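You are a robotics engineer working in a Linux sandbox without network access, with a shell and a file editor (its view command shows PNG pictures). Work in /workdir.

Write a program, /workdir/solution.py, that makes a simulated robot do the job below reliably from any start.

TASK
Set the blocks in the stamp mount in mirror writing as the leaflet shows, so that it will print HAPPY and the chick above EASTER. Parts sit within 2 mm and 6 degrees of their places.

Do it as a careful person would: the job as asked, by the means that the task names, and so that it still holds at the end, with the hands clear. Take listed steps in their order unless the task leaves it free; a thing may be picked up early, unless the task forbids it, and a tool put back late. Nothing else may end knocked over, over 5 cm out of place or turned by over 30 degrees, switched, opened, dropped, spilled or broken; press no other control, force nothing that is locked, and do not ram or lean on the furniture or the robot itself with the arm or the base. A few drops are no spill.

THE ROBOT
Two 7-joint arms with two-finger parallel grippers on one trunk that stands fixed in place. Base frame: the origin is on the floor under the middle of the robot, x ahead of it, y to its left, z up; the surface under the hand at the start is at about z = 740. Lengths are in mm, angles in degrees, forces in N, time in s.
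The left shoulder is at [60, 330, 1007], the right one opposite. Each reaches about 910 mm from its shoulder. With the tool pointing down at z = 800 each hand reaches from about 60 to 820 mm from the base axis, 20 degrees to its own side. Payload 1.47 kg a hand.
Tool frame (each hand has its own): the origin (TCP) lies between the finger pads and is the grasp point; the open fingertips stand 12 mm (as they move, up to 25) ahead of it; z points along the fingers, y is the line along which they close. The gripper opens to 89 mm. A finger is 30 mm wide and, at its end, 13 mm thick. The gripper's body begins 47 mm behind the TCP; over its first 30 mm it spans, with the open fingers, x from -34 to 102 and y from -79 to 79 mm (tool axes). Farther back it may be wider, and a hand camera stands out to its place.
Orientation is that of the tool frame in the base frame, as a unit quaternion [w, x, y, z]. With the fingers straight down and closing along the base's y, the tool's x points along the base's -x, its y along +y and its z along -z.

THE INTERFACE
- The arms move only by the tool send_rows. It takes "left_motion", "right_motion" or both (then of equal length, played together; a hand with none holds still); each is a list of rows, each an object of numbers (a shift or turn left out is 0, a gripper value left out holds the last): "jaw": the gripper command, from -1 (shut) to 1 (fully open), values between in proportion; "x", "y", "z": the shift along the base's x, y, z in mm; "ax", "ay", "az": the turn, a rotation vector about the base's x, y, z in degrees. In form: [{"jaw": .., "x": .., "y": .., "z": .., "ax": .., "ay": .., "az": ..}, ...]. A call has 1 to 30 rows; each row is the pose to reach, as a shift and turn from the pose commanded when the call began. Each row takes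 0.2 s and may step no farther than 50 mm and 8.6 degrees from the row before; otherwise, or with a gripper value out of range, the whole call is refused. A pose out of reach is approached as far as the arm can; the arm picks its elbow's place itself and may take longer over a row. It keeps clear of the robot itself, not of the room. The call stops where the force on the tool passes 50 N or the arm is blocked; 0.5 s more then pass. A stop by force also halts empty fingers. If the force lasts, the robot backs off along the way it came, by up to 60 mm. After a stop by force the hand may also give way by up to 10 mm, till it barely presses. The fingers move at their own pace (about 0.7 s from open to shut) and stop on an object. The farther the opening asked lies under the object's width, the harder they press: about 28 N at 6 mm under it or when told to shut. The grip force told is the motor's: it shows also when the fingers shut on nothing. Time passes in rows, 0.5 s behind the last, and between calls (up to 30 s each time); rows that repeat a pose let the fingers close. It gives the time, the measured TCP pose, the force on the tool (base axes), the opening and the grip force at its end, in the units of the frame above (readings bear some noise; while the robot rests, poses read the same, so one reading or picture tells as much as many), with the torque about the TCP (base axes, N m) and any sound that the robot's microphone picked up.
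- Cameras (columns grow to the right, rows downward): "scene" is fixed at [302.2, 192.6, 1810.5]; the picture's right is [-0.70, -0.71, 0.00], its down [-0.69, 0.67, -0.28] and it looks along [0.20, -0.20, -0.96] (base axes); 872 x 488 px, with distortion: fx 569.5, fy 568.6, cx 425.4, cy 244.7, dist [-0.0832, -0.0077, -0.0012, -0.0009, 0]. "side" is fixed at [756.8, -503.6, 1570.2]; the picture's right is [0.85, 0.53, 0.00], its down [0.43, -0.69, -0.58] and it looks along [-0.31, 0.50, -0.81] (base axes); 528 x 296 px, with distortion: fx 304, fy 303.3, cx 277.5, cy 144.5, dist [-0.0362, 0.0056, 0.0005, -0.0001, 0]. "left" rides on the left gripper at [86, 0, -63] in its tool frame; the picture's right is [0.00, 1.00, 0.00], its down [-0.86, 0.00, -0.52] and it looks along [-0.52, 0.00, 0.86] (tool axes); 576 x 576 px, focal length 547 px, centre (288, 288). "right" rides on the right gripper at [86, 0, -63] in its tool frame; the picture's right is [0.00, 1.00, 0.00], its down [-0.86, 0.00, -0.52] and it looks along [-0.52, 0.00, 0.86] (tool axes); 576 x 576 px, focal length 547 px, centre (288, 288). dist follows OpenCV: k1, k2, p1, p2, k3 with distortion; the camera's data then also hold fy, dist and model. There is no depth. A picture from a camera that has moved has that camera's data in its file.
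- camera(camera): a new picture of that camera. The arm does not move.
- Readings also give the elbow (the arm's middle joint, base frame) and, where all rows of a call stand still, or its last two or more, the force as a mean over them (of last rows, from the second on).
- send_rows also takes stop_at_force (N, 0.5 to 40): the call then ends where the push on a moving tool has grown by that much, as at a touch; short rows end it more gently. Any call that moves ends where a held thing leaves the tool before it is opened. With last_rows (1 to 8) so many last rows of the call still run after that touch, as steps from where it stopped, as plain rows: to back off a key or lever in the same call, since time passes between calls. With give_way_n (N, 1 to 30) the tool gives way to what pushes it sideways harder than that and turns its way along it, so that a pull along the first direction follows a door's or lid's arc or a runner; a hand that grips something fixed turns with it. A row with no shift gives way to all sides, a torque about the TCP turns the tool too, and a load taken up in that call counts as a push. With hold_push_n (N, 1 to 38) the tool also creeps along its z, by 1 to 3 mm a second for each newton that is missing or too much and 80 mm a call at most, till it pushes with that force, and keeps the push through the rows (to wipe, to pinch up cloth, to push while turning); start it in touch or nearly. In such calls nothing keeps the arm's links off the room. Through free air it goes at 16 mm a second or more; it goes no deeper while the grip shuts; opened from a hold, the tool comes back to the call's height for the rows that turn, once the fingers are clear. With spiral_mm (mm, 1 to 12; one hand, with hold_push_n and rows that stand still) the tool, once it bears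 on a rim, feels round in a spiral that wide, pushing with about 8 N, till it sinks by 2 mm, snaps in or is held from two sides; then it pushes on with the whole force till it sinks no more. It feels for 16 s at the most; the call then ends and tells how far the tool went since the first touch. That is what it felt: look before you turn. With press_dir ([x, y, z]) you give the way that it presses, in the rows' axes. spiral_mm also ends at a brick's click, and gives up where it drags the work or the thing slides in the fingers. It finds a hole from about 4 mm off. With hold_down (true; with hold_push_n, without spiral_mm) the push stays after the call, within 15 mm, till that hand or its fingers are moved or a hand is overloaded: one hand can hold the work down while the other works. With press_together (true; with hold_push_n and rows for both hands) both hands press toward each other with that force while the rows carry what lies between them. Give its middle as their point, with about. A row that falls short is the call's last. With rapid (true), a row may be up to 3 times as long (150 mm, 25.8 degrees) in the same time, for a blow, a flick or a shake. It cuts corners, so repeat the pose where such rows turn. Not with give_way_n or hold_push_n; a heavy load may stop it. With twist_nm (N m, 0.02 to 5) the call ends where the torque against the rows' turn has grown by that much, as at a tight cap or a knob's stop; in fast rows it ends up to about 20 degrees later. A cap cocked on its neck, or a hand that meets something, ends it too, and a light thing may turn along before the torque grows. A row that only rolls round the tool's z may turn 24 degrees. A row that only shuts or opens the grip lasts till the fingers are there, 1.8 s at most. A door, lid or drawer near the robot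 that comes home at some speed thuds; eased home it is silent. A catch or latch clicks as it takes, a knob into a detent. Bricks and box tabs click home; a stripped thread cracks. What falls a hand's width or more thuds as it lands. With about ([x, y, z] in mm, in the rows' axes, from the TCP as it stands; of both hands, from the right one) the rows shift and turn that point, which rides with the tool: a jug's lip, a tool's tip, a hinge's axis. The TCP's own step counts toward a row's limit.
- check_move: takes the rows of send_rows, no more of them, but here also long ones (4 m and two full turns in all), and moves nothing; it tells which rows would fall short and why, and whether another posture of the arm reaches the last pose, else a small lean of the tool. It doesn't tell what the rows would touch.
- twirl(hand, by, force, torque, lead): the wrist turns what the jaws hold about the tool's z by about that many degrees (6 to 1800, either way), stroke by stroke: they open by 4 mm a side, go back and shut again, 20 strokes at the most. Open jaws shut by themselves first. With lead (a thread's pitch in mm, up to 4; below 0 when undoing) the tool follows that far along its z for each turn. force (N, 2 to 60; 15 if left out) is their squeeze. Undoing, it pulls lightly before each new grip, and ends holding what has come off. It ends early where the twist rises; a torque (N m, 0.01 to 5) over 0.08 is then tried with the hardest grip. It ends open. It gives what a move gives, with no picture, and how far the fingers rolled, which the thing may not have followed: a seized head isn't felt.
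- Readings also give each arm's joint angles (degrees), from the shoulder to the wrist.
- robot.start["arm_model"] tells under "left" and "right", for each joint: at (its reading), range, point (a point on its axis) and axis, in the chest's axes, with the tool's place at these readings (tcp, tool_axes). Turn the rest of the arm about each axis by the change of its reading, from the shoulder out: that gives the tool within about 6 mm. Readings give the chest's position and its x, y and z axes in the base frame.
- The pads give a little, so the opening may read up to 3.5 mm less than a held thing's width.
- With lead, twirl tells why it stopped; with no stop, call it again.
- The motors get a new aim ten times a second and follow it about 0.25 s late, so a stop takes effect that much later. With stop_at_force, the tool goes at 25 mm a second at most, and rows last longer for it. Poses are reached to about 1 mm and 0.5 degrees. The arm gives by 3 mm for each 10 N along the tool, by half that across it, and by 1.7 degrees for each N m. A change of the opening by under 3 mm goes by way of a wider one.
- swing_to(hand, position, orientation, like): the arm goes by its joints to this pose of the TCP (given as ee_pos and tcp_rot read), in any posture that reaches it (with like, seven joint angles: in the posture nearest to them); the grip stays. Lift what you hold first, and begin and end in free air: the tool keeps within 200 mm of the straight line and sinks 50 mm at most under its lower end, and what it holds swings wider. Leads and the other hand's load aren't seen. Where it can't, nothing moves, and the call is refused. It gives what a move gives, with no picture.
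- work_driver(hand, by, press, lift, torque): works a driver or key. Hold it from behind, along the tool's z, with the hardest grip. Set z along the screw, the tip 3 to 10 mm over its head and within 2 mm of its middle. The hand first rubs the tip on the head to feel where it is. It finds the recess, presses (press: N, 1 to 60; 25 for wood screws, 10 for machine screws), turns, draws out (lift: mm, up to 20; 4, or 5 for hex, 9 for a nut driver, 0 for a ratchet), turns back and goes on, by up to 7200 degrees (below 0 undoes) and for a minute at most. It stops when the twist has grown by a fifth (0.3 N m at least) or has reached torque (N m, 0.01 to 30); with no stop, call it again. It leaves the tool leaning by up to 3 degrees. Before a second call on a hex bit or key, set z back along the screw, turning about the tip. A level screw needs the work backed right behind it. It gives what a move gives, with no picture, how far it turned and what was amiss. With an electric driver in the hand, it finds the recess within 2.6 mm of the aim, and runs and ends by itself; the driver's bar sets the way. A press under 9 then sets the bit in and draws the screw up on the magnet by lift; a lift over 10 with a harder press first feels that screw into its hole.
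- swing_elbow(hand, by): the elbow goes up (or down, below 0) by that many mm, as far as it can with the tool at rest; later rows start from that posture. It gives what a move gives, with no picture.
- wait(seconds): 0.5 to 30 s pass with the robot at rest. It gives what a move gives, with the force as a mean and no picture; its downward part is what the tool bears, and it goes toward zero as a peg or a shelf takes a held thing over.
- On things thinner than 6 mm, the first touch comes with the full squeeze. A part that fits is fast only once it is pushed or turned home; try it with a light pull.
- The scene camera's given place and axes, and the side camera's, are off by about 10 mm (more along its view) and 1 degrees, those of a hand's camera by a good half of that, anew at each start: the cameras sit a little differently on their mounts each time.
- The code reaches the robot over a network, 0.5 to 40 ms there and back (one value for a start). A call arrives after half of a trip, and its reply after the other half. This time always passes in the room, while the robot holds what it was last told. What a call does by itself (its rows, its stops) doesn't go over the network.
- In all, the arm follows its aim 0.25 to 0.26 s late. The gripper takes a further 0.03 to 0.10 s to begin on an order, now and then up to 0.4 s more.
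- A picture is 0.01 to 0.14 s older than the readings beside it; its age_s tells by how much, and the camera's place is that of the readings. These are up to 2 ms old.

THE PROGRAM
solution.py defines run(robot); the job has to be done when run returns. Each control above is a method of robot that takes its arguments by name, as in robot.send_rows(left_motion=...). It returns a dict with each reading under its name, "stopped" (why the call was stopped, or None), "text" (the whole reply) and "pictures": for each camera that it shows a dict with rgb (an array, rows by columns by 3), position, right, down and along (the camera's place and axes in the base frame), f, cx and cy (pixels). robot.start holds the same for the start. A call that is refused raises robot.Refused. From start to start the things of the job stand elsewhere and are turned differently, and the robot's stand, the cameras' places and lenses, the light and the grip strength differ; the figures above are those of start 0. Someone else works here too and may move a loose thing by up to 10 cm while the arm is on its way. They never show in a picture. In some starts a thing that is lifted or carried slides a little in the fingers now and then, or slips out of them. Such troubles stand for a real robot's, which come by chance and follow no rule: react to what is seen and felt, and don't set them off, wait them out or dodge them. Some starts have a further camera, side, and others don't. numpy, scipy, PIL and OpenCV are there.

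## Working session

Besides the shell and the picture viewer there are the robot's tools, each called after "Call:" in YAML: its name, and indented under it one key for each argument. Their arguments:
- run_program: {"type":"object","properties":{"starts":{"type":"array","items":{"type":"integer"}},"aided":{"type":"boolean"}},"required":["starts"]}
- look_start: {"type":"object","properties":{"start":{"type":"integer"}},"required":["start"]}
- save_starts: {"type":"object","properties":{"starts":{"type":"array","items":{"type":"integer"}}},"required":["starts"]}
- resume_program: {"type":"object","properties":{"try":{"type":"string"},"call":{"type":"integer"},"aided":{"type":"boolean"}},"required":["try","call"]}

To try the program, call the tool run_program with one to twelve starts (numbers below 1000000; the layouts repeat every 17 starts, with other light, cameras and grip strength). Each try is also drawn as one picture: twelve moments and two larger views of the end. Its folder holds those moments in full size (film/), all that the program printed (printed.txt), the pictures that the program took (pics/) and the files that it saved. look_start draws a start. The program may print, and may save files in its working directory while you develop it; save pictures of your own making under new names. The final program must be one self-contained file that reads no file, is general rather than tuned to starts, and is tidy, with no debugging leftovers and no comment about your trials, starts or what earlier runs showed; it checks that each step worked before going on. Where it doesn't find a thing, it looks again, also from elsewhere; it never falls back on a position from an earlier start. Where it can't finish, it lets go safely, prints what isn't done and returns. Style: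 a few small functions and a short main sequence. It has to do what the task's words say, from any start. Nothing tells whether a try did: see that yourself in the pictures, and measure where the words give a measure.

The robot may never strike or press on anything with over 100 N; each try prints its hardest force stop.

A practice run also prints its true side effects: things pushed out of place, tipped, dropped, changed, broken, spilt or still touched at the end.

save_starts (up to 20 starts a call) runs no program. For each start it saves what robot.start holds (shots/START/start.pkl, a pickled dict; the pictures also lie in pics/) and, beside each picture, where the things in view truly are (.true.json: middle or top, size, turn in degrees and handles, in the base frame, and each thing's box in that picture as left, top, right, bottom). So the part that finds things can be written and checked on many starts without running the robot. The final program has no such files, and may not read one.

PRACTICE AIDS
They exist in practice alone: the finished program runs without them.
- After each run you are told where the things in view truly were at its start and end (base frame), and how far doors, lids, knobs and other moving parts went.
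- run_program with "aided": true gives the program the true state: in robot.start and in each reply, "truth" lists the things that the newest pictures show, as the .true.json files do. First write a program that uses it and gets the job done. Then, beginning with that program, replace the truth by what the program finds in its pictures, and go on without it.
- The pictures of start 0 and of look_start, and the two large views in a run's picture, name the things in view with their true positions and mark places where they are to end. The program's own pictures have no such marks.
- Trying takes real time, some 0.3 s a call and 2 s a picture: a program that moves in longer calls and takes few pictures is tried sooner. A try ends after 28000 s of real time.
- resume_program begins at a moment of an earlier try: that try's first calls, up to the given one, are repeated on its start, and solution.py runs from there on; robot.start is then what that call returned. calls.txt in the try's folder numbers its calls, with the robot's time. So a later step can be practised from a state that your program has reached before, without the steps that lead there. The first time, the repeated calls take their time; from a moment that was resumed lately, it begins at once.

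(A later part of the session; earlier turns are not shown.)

```bash
cd /workdir; cat src/b_vision.py
```

```text
# ---------------------------------------------------------------- pictures and outlines

class View:
    """A hand camera's picture and the pose from which it was taken."""

    def __init__(self, picture, tcp, error):
        axes = np.array([picture[k] for k in ("right", "down", "along")]).T
        self.tool = make_pose(axes @ CAMERA_AXES.T, tcp)
        self.rgb = cv2.GaussianBlur(picture["rgb"].astype(np.float32), (0, 0), 0.6)
        self.centre = np.array([picture["cx"], picture["cy"]]) - 0.5
        self.given_f = picture["f"]
        self.correct(error)

    def correct(self, error):
        """Allow for the camera's shift, turn and focal length error (per cent)."""
        self.pose = self.tool @ make_pose(CAMERA_AXES, CAMERA_AT) @ nudge(error)
        self.place = self.pose[:3, 3]
        self.f = self.given_f * (1 + error[6] / 100)

    def project(self, points):
        local = (points - self.place) @ self.pose[:3, :3]
        return self.f * local[..., :2] / np.maximum(local[..., 2:], 1.0) + self.centre

    def rays(self, pixels):
        local = np.c_[(pixels - self.centre) / self.f, np.ones(len(pixels))]
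        return local @ self.pose[:3, :3].T

    def on_level(self, pixels, z):
        rays = self.rays(pixels)
        return self.place + rays * (z - self.place[2]) / np.minimum(rays[:, 2:], -0.05)

    def holds(self, pixels, margin):
        size = np.array(self.rgb.shape[1::-1])
        return np.all((pixels > margin) & (pixels < size - 1 - margin), axis=-1)

    def colours(self, pixels):
        table = pixels.reshape(len(pixels), -1, 2).astype(np.float32)
        found = cv2.remap(self.rgb, table, None, cv2.INTER_LINEAR, borderMode=cv2.BORDER_REPLICATE)
        return found.reshape(*pixels.shape[:-1], 3)


def rectangle(middle, half, step, sign):
    """Outline rows: a point, the way along the edge, the way out, and the sign of the step in
    brightness on the way out (0 where only the colour is known to change)."""
    rows = []
    for axis, side in itertools.product((0, 1), (-1, 1)):
        out, along = side * np.eye(3)[axis], np.eye(3)[1 - axis]
        reach = half[1 - axis] - 1.5
        for t in np.linspace(-reach, reach, int(2 * reach / step) + 2):
            rows.append(np.r_[middle + out * half[axis] + along * t, along, out, sign])
    return np.array(rows)


def find_edges(view, pose, outline, span):
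    """The picture's edges within span pixels of an outline: model points, pixels, normals."""
    points = apply(pose, outline[:, :3])
    at = view.project(points)
    along = unit(view.project(points + outline[:, 3:6] @ pose[:3, :3].T * 0.1) - at)
    out = view.project(points + outline[:, 6:9] @ pose[:3, :3].T * 0.1) - at
    normals = along[:, ::-1] * [1, -1]
    normals *= np.where(np.sum(normals * out, axis=1) < 0, -1, 1)[:, None]
    steps = np.arange(-span - 1, span + 1.01, 0.5)
    line = at[:, None] + normals[:, None] * steps[:, None]
    profile = sum(view.colours(line + along[:, None] * t) for t in (-1, 0, 1)) / 3
    change = profile[:, 2:] - profile[:, :-2]
    steps, sign = steps[1:-1], outline[:, 9:]
    strength = np.where(sign == 0, np.linalg.norm(change, axis=2) / 1.7,
                        sign * change[..., 1:].mean(axis=2))
    peak = (strength[:, 1:-1] >= strength[:, :-2]) & (strength[:, 1:-1] > strength[:, 2:])
    rank = strength[:, 1:-1] * peak / (1 + (steps[1:-1] / span) ** 2)
    best, rows = rank.argmax(axis=1) + 1, np.arange(len(at))
    before, top, after = (strength[rows, best + k] for k in (-1, 0, 1))
    offset = steps[best] + 0.25 * (after - before) / np.maximum(2 * top - before - after, 1e-6)
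    good = (rank.max(axis=1) > 2.0) & view.holds(at, 4)
    return outline[good, :3], (at + normals * offset[:, None])[good], normals[good]


def edge_errors(view, pose, edges):
    points, pixels, normals = edges
    return np.sum((view.project(apply(pose, points)) - pixels) * normals, axis=1)


def fit_pose(view, pose, outline, spans, spread):
    """Move a pose till its outline lies on the picture's edges. The spread says how far each of
    its six freedoms is expected to be off. Gives the pose and the share of edges that agree."""
    six, spread = np.zeros(6), np.asarray(spread, float)
    for span in spans:
        now = pose @ nudge(six)
        edges = find_edges(view, now, outline(view, now), span)
        for _ in range(4):
            errors = edge_errors(view, pose @ nudge(six), edges)
            slope = np.stack([edge_errors(view, pose @ nudge(six + d), edges) - errors
                              for d in 0.01 * np.eye(6)], axis=1) / 0.01
            weighted = slope.T / (1 + (errors / (0.25 * span)) ** 2)
            six = six - np.linalg.solve(weighted @ slope + np.diag(spread ** -2),
                                        weighted @ errors + six / spread ** 2)
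    pose = pose @ nudge(six)
    rows = outline(view, pose)
    visible = view.holds(view.project(apply(pose, rows[:, :3])), 4).sum()
    return pose, np.sum(abs(edge_errors(view, pose, edges)) < 1.0) / max(visible, 20)


# ---------------------------------------------------------------- finding the blocks

def draw_face(letter, scale=20):
    """The face of a block, true where it is red; rows run against y."""
    def pixels(points):
        return np.round((np.array(points) * [1, -1] + [10, 13]) * scale - 0.5).astype(np.int32)

    face = np.zeros((26 * scale, 20 * scale), np.uint8)
    cv2.polylines(face, [pixels(s) for s in STROKES[letter]], False, 1, int(STROKE_WIDTH * scale))
    if letter == "*":
        for middle, half in CHICK_OVALS:
            size = [int(h * scale) for h in half]
            cv2.ellipse(face, pixels(middle).tolist(), size, 0, 0, 360, 1, -1)
        cv2.fillPoly(face, [pixels(t) for t in CHICK_TIPS], 1)
    return face


def letter_outline(letter, scale=20):
    height = PLATE[2] + (0.55 if letter == "*" else 0.2)
    rows = []
    for contour in cv2.findContours(draw_face(letter), cv2.RETR_LIST, cv2.CHAIN_APPROX_NONE)[0]:
        line = ((contour[:, 0] + 0.5) / scale - [10, 13]) * [1, -1]
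        ahead, behind = unit(np.roll(line, -12, 0) - line), unit(line - np.roll(line, 12, 0))
        for point, a, b in list(zip(line, ahead, behind))[::24]:
            if a @ b > 0.85:
                x, y = unit(a + b)
                rows.append([*point, height, x, y, 0, y, -x, 0, 1])
    return np.array(rows)


def standardise(rows):
    rows = rows - rows.mean(axis=-1, keepdims=True)
    return rows / (np.linalg.norm(rows, axis=-1, keepdims=True) + 1e-6)


def face_pattern(letter):
    small = cv2.resize(1.0 - draw_face(letter), (20, 26), interpolation=cv2.INTER_AREA)
    return standardise(cv2.GaussianBlur(small, (0, 0), 0.7)[1:-1, 1:-1].ravel())


LETTERS = list(STROKES)
PATTERNS = np.array([face_pattern(k) for k in LETTERS])
FACE_GRID = np.array([[x, y, PLATE[2]] for y in np.arange(11.5, -12, -1)
                      for x in np.arange(-8.5, 9)])
FACE_CORNERS = PLATE * [[-1, 1, 1], [1, 1, 1], [1, -1, 1], [-1, -1, 1]]
FACE_OUTLINES = {k: np.r_[letter_outline(k), rectangle(PLATE * [0, 0, 1], PLATE, 1.5, -1)]
                 for k in LETTERS}


BODY_OUTLINE = np.array([
    np.r_[sides * (BLOCK - 0.3) + t * (sides == 0), sides == 0, sides, 0]
    for sides in map(np.array, itertools.product((-1, 0, 1), (-1, 0, 1), (-1, 0)))
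    if np.count_nonzero(sides) == 2
    for t in np.linspace(-0.85, 0.85, 18) * BLOCK[sides == 0]])


def body_outline(view, pose):
    """The edges of a block's body that stand against the background, those of its face aside."""
    eye = apply(inverse(pose), view.place)
    facing = (BODY_OUTLINE[:, 6:9] * eye - BLOCK) / np.linalg.norm(eye)
    return BODY_OUTLINE[(np.sum(facing > 0, axis=1) == 1) & (facing.max(axis=1) > 0.15)]


def block_outline(letter):
    return lambda view, pose: np.r_[FACE_OUTLINES[letter], body_outline(view, pose)]


def likeness(view, pose, letter):
    """How well the picture shows this letter, red on white, on a block at this pose."""
    colours = view.colours(view.project(apply(pose, FACE_GRID)))
    pattern = PATTERNS[LETTERS.index(letter)]
    ink, ground = (np.median(colours[part], axis=0) + 1 for part in (pattern < -0.04, pattern > 0.02))
    if ink[0] / ink[1] < 1.25 * ground[0] / ground[1]:
        return 0.0
    return standardise(colours[:, 1] / (colours[:, 0] + 20)) @ pattern


def white_quads(view, wanted):
    """Four-cornered patches that are whiter than what surrounds them, at wanted pixels."""
    whiteness = np.log(view.rgb.min(axis=2) + 8)
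    neutral = whiteness - np.log(view.rgb.max(axis=2) + 8)
    quads = []
    for image, levels in ((whiteness, np.arange(3.9, 5.55, 0.13)),
                          (neutral, np.arange(-0.45, -0.05, 0.07))):
        for level in levels:
            mask = (image > level).astype(np.uint8)
            for contour in cv2.findContours(mask, cv2.RETR_LIST, cv2.CHAIN_APPROX_SIMPLE)[0]:
                hull = cv2.convexHull(contour)
                area = cv2.contourArea(hull)
                if len(hull) < 4 or not 100 < area < 30000 or not wanted(hull.mean(axis=0)):
                    continue
                quad = cv2.approxPolyN(hull.astype(np.float32), 4).reshape(-1, 2)
                if len(quad) == 4 and area > 0.85 * cv2.contourArea(quad):
                    quad = quad + 0.5 * unit(quad - quad.mean(axis=0))
                    quads.append(quad if cv2.contourArea(quad, True) > 0 else quad[::-1])
    return quads


def read_quad(view, quad):
    """The likeliest letter in a patch: score, letter and the corners in the face's order."""
    best = (-1.0, None, None)
    for k in range(4):
        corners = np.ascontiguousarray(np.roll(quad, k, axis=0), np.float32)
        warp = cv2.getPerspectiveTransform(FACE_CORNERS[:, :2].astype(np.float32), corners)
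        colours = view.colours(cv2.perspectiveTransform(FACE_GRID[None, :, :2], warp)[0])
        scores = PATTERNS @ standardise(colours[:, 1] / (colours[:, 0] + 20))
        if scores.max() > best[0]:
            best = (scores.max(), LETTERS[scores.argmax()], corners)
    return best


def upright_guess(view, corners):
    """The pose of an upright block whose face has these corners in the picture."""
    flat = view.on_level(corners, view.place[2] - 1) - view.place
    across = flat[1] + flat[2] - flat[0] - flat[3]
    up = flat[0] + flat[1] - flat[2] - flat[3]
    height = 4 * np.sqrt(PLATE[0] * PLATE[1] / (abs(np.cross(across, up)[2]) + 1e-12))
    way = unit(across) + np.cross(unit(up), [0, 0, 1])
    return shift(*view.place + flat.mean(axis=0) * height) @ turn(z=heading(way)) @ shift(z=-PLATE[2])


def leaning_guesses(view, corners):
    """The two poses, leaning in any way, that give a face these corners in the picture."""
    lens = np.array([[view.f, 0, view.centre[0]], [0, view.f, view.centre[1]], [0, 0, 1]])
    _, turns, places, _ = cv2.solvePnPGeneric(FACE_CORNERS * [1, 1, 0], corners.astype(float), lens,
                                              None, flags=cv2.SOLVEPNP_IPPE)
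    return [view.pose @ nudge(np.r_[p.ravel(), np.degrees(t.ravel())]) @ shift(z=-PLATE[2])
            for t, p in zip(turns, places) if np.isfinite(t).all() and np.isfinite(p).all()]


def fit_block(view, letter, corners):
    """The best pose for a face; a block counts as upright unless it clearly is not."""
    span = max(2.0, np.linalg.norm(corners[0] - corners[2]) / 20)
    spans, outline = (span, span * 0.7, 1.5), block_outline(letter)
    pose, support = fit_pose(view, upright_guess(view, corners), outline, spans,
                             [20, 20, 20, 0.02, 0.02, 10])
    fits = [(support + 0.12, pose)]
    if support < 0.85:
        for guess in leaning_guesses(view, corners):
            pose, support = fit_pose(view, guess, outline, spans, [20, 20, 20, 10, 10, 10])
            fits.append((support, pose))
    return max(fits, key=lambda fit: fit[0])


def find_blocks(view, wanted):
    """Letter and pose of each block whose face shows in the wanted part of the picture."""
    readings = sorted((read_quad(view, q) for q in white_quads(view, wanted)), key=lambda r: -r[0])
    found, tried = [], []
    for score, letter, corners in readings:
        middle, size = corners.mean(axis=0), np.linalg.norm(corners[0] - corners[2])
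        if score < 0.55 or sum(np.linalg.norm(middle - m) < 0.3 * size for m in tried) >= 3:
            continue
        tried.append(middle)
        support, pose = fit_block(view, letter, corners)
        if (support > 0.6 and likeness(view, pose, letter) > 0.75
                and TABLE_Z - 15 < pose[2, 3] < TABLE_Z + 120):
            found.append((letter, pose))
            tried += [middle] * 2
    return found


# ---------------------------------------------------------------- finding the mount

POCKET_OUTLINES = [rectangle(p, POCKET, 4, 1) for p in POCKETS]
STRIPE_OUTLINE = rectangle(*STRIPE, 4, 1)
MOUNT_OUTLINE = np.concatenate(POCKET_OUTLINES + [STRIPE_OUTLINE])


def stripe_guesses(view, z):
    """Poses of the mount that would explain a long red stripe in the picture."""
    redness = view.rgb[..., 0] / (view.rgb[..., 1] + 10)
    for level in (1.9, 1.55, 2.3):
        mask = (redness > level).astype(np.uint8)
        for contour in cv2.findContours(mask, cv2.RETR_LIST, cv2.CHAIN_APPROX_SIMPLE)[0]:
            flat = view.on_level(contour[:, 0], z)[:, :2].astype(np.float32)
            middle, size, way = cv2.minAreaRect(flat)
            if 150 < max(size) < 190 and 4 < min(size) < 14:
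                for half_turn in (0, 180):
                    yaw = way + half_turn + (90 if size[0] > size[1] else 0)
                    guess = shift(*middle, z) @ turn(z=yaw) @ shift(*-STRIPE[0])
                    closer = (1 - 2 * STRIPE[1][1] / max(size)) * (view.place - [*middle, z])
                    yield shift(*closer) @ guess


def find_mount(view, outline):
    """The mount's pose, if its stripe and enough of the given outline show in the picture."""
    for guess in stripe_guesses(view, TABLE_Z - TABLE_LEVEL):
        scale = view.f / np.linalg.norm(guess[:3, 3] - view.place)
        pose, support = fit_pose(view, guess, lambda *_: outline, (3 * scale, 1.5 * scale, 2, 1.5),
                                 [10, 10, 10, 0.3, 0.3, 3])
        if support > 0.6:
            return pose
    return None


def calibrate(sightings, outline):
    """The camera's error and the mount's pose that agree best with all (view, pose) sightings."""
    edges = [find_edges(view, pose, outline, 1.5) for view, pose in sightings]
    start = sightings[0][1]
    spread = np.array([8, 8, 8, 1, 1, 1, 0.5, 50, 50, 50, 2, 2, 5])

    def errors(guess):
        for view, _ in sightings:
            view.correct(guess[:7])
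        pose = start @ nudge(guess[7:])
        return np.concatenate([edge_errors(view, pose, e) for (view, _), e in zip(sightings, edges)]
                              + [guess / spread])

    rough = least_squares(errors, np.zeros(13)).x
    best = least_squares(errors, rough, loss="soft_l1", f_scale=0.5)
    return best.x[:7], start @ nudge(best.x[7:]), np.median(abs(best.fun))


# ---------------------------------------------------------------- finding the leaflet

def paper_foot(view, mount):
    """Points, in the mount's frame, where white paper first shows on the table beyond the board."""
    xs, ys = np.meshgrid(np.arange(150.0, 400, 2), np.arange(-500.0, 500, 5))
    grid = np.stack([xs, ys, np.full_like(xs, TABLE_LEVEL)], axis=-1)
    pixels = view.project(apply(mount, grid))
    colours = view.colours(pixels)
    wood = np.median(colours[:, :20, 2] / (colours[:, :20, 0] + 1))
    white = (colours[..., 2] > (wood + 0.2) * colours[..., 0]) & (colours.min(axis=2) > 75)
    inside = view.holds(pixels, 2)
    begins = inside[:, :-3] & ~white[:, :-3] & inside[:, 3:]
    begins &= white[:, 1:-2] & white[:, 2:-1] & white[:, 3:]
    rows = np.flatnonzero(begins.any(axis=1))
    return grid[rows, begins[rows].argmax(axis=1)]


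def leaflet_box(points):
    """The leaning leaflet as a box in the mount's frame, from the longest line in its foot points."""
    best = (15, None)
    for yaw in np.arange(-30, 30.5, 1.0):
        local = apply(turn(z=-yaw), points)
        for x in np.unique(np.round(local[:, 0])):
            near = local[abs(local[:, 0] - x) < 2.5, 1]
            if len(near) > best[0]:
                low, high = np.percentile(near, [3, 97])
                best = (len(near), (yaw, x, (low + high) / 2, max((high - low) / 2 + 20, 215)))
    if best[1] is None:
        return None
    yaw, x, y, half_width = best[1]
    pose = turn(z=yaw) @ shift(x, y, TABLE_LEVEL) @ turn(y=LEAFLET_LEAN) @ shift(40, 0, 150)
    return pose, np.array([40, half_width, 170])
```

```bash
cd /workdir; cat src/c_arm.py src/d_plan.py
```

```text
# ---------------------------------------------------------------- the arms

class Trouble(Exception):
    """A step did not work as planned; the scene has to be looked at again."""


def tool_down(yaw, lean=0.0):
    """Fingers down; at yaw 0 the camera is on the robot's side and looks away from it."""
    return turn(z=yaw) @ turn(y=180 + lean)


def tool_yaw(pose):
    return heading(pose[:3, 1]) - 90


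def finger_length(gap):
    """How far the fingertips stand ahead of the TCP."""
    return np.interp(gap, [0, 18, 27, 36, 44, 67, 89], [24.3, 25.3, 25.1, 24.7, 23.8, 19.4, 12])


class Arm:
    def __init__(self, robot, side):
        self.robot, self.side = robot, side
        self.sign = 1 if side == "left" else -1
        self.shoulder = np.array(robot.start["chest position"]) + [60, 330 * self.sign, 0]
        self.camera_error = np.r_[np.zeros(6), 0.3]
        self.read(robot.start)

    def read(self, reply):
        w, x, y, z = reply[f"{self.side}_tcp_rot"]
        self.pose = make_pose(Rotation.from_quat([x, y, z, w]).as_matrix(), reply[f"{self.side}_ee_pos"])
        self.gap = reply[f"{self.side}_finger_gap"]
        self.force = np.array(reply[f"{self.side}_ft_force"])
        self.joints = np.array(reply[f"{self.side}_joint angles"])
        self.elbow = np.array(reply[f"{self.side}_elbow"])
        self.reply = reply
        return reply["stopped"]

    def look(self):
        picture = self.robot.camera(camera=self.side)["pictures"][self.side]
        return View(picture, self.pose[:3, 3], self.camera_error)

    def bearing(self, place):
        return heading(place - self.shoulder)

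    def winding(self, pose):
        """The wrist's turn, 0 to 360; at either end the camera points at the shoulder."""
        return (tool_yaw(pose) - self.bearing(pose[:3, 3])) % 360

    def spare_reach(self, pose):
        along = pose[:3, 2]
        way = pose[:3, 3] - 247 * along - self.shoulder
        return 649 - np.linalg.norm(way - 76 * unit(way - along * (way @ along)))

    def can_reach(self, pose):
        return self.spare_reach(pose) > 8 and 12 < self.winding(pose) < 348

    def within_reach(self, pose):
        """The pose, drawn towards the shoulder as far as is needed."""
        way = unit((self.shoulder - pose[:3, 3]) * [1, 1, 0])
        for _ in range(100):
            if self.spare_reach(pose) < 12:
                pose = shift(*3 * way) @ pose
        return pose

    def send(self, steps, gap=None, **options):
        """Play rows of (x, y, z, ax, ay, az); gives the reason if the call was stopped."""
        rows = [dict(zip(("x", "y", "z", "ax", "ay", "az"), map(float, step))) for step in steps]
        if gap is not None:
            rows[0]["jaw"] = float(np.clip(gap / 44.5 - 1, -1, 1))
        return self.read(self.robot.send_rows(**{f"{self.side}_motion": rows}, **options))

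    def open_to(self, gap):
        return self.send(np.zeros((3, 6)), gap)

    def slide(self, way, pace=25.0, **options):
        count = int(np.ceil(np.linalg.norm(way) / pace + 1e-6))
        return self.send([np.r_[np.asarray(way) * k / count, 0, 0, 0] for k in range(1, count + 1)],
                         **options)

    def path_to(self, target):
        """Poses along the straight line to a target, turning the way that the wrist allows."""
        start = self.pose
        wound = self.winding(start)
        wound += 360 * np.round((180 + self.sign * self.joints[6] - wound) / 360)
        yaw = self.winding(target) - wound + self.bearing(target[:3, 3]) - self.bearing(start[:3, 3])
        rest = turn_between(turn(z=yaw) @ start, target)
        way = target[:3, 3] - start[:3, 3]
        count = int(max(np.linalg.norm(way) / 35, (abs(yaw) + np.linalg.norm(rest)) / 7.5)) + 1
        return [make_pose((turn(*rest * t) @ turn(z=yaw * t) @ start)[:3, :3], start[:3, 3] + way * t)
                for t in np.arange(1, count + 1) / count]

    def move(self, target, gap=None):
        """Go to a pose through free air."""
        path, start = self.path_to(target), self.pose
        for first in range(0, len(path), 22):
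            part = path[first:first + 22]
            stopped = self.send([np.r_[p[:3, 3] - start[:3, 3], turn_between(start, p)] for p in part], gap)
            if stopped or distance(self.pose, part[-1]) > 8 or angle(self.pose, part[-1]) > 3:
                raise Trouble(f"the {self.side} hand did not get to its goal: {stopped or 'fell short'}")
            start = part[-1]

    def settle(self, target, tolerance, tries):
        """Correct the small error that a move leaves, chiefly that across the vertical."""
        for _ in range(tries):
            way, rest = target[:3, 3] - self.pose[:3, 3], turn_between(self.pose, target)
            if max(abs(way * [1, 1, 0.3])) < tolerance and np.linalg.norm(rest) < 0.6:
                return
            self.send([np.r_[way, rest]])

    def rise(self, z, gap=None):
        if self.pose[2, 3] < z - 4:
            lifted = self.within_reach(shift(z=z - self.pose[2, 3]) @ self.pose)
            self.slide(lifted[:3, 3] - self.pose[:3, 3], gap=gap)

    def travel(self, target, z, gap=None):
        """Go to a pose without coming lower than z on the way there."""
        self.rise(z)
        above = self.within_reach(shift(z=max(z - target[2, 3], 0)) @ target)
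        self.move(above, gap)
        if distance(above, target) > 3:
            self.move(target)

    def park(self):
        """Go up and aside, and take the plain posture with the elbow up."""
        home = shift(310, 450 * self.sign, TABLE_Z + 240) @ tool_down(100 * self.sign)
        if distance(self.pose, home) > 10:
            self.rise(TABLE_Z + 160)
            wound = np.clip(180 + self.sign * self.joints[6], 30, 330)
            self.move(shift(*home[:3, 3]) @ tool_down(wound + self.bearing(home[:3, 3])))
            x, y, z, w = Rotation.from_matrix(home[:3, :3]).as_quat()
            like = [-self.sign * self.bearing(home[:3, 3]), -45, 0, 150, 0, 75,
                    self.sign * (self.winding(home) - 180)]
            self.read(self.robot.swing_to(hand=self.side, position=home[:3, 3].tolist(),
                                          orientation=[w, x, y, z], like=list(map(float, like))))


# ---------------------------------------------------------------- room for the hand

def hand_boxes(gap):
    """The fingers, their links, the gripper's body and the camera: (middle, half sizes)."""
    tip = finger_length(gap)
    boxes = [([0, 0, -70], [34, 79, 28]), ([-10, 0, -175], [52, 55, 105]), ([86, 0, -66], [17, 15, 19])]
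    for side in (-1, 1):
        boxes.append(([0, side * (gap / 2 + 6.5), tip - 19], [15, 6.5, 19]))
        boxes.append(([0, side * (gap / 2 + 17), tip - 54], [15, 17, 16]))
    return [(shift(*middle), np.array(half, float)) for middle, half in boxes]


def clearance(pose, boxes, obstacles):
    """The least gap between boxes that ride on a pose and the obstacles; below 0 they overlap."""
    a, a_half = (np.array(part) for part in zip(*boxes))
    b, b_half = (np.array(part) for part in zip(*obstacles))
    seen = np.linalg.inv(pose @ a)[:, None] @ b
    axes, place = seen[..., :3, :3], seen[..., :3, 3]
    along_a = abs(place) - a_half[:, None] - np.einsum("abij,bj->abi", abs(axes), b_half)
    along_b = (abs(np.einsum("abi,abij->abj", place, axes)) - b_half
               - np.einsum("abij,ai->abj", abs(axes), a_half))
    return np.maximum(along_a.max(axis=2), along_b.max(axis=2)).min()


class Grasp:
    """A way to hold a block: where the tool is in the block's frame, and the fingers' opening."""

    def __init__(self, quarter, offset, play, depth, lean):
        self.width = 2 * BLOCK[1 - quarter % 2]
        self.opening = self.width + 2 * play
        self.tool = (turn(z=90 * quarter) @ shift(offset, 0, BLOCK[2] - depth) @ tool_down(0, lean)
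                     @ shift(z=-finger_length(self.width)))
        self.boxes = hand_boxes(self.opening)
        self.fits_mount = quarter % 2 == 0 and lean == 0
        self.cost = 0.15 * abs(offset) + 0.8 * (5 - play) + 0.5 * (12 - depth) + 0.1 * abs(lean)


GRASPS = sorted((Grasp(*choice) for choice in itertools.product(
    range(4), (0, -4, 4, -8, 8), (5, 3.5, 2.5), (12, 9), (0, -15, 15))), key=lambda g: g.cost)


def strain(arm, pose):
    """A cost that grows near the ends of the arm's reach and of the wrist's turn."""
    if not arm.can_reach(pose):
        return np.inf
    return (0.1 * max(abs(arm.winding(pose) - 180) - 135, 0)
            + 0.1 * max(30 - arm.spare_reach(pose), 0))


def tightness(pose, boxes, obstacles):
    """A cost that grows as the room round the hand gets scarce."""
    room = clearance(pose, boxes, obstacles)
    return np.inf if room < 0.8 else 1.2 * max(4.5 - room, 0) ** 2
```

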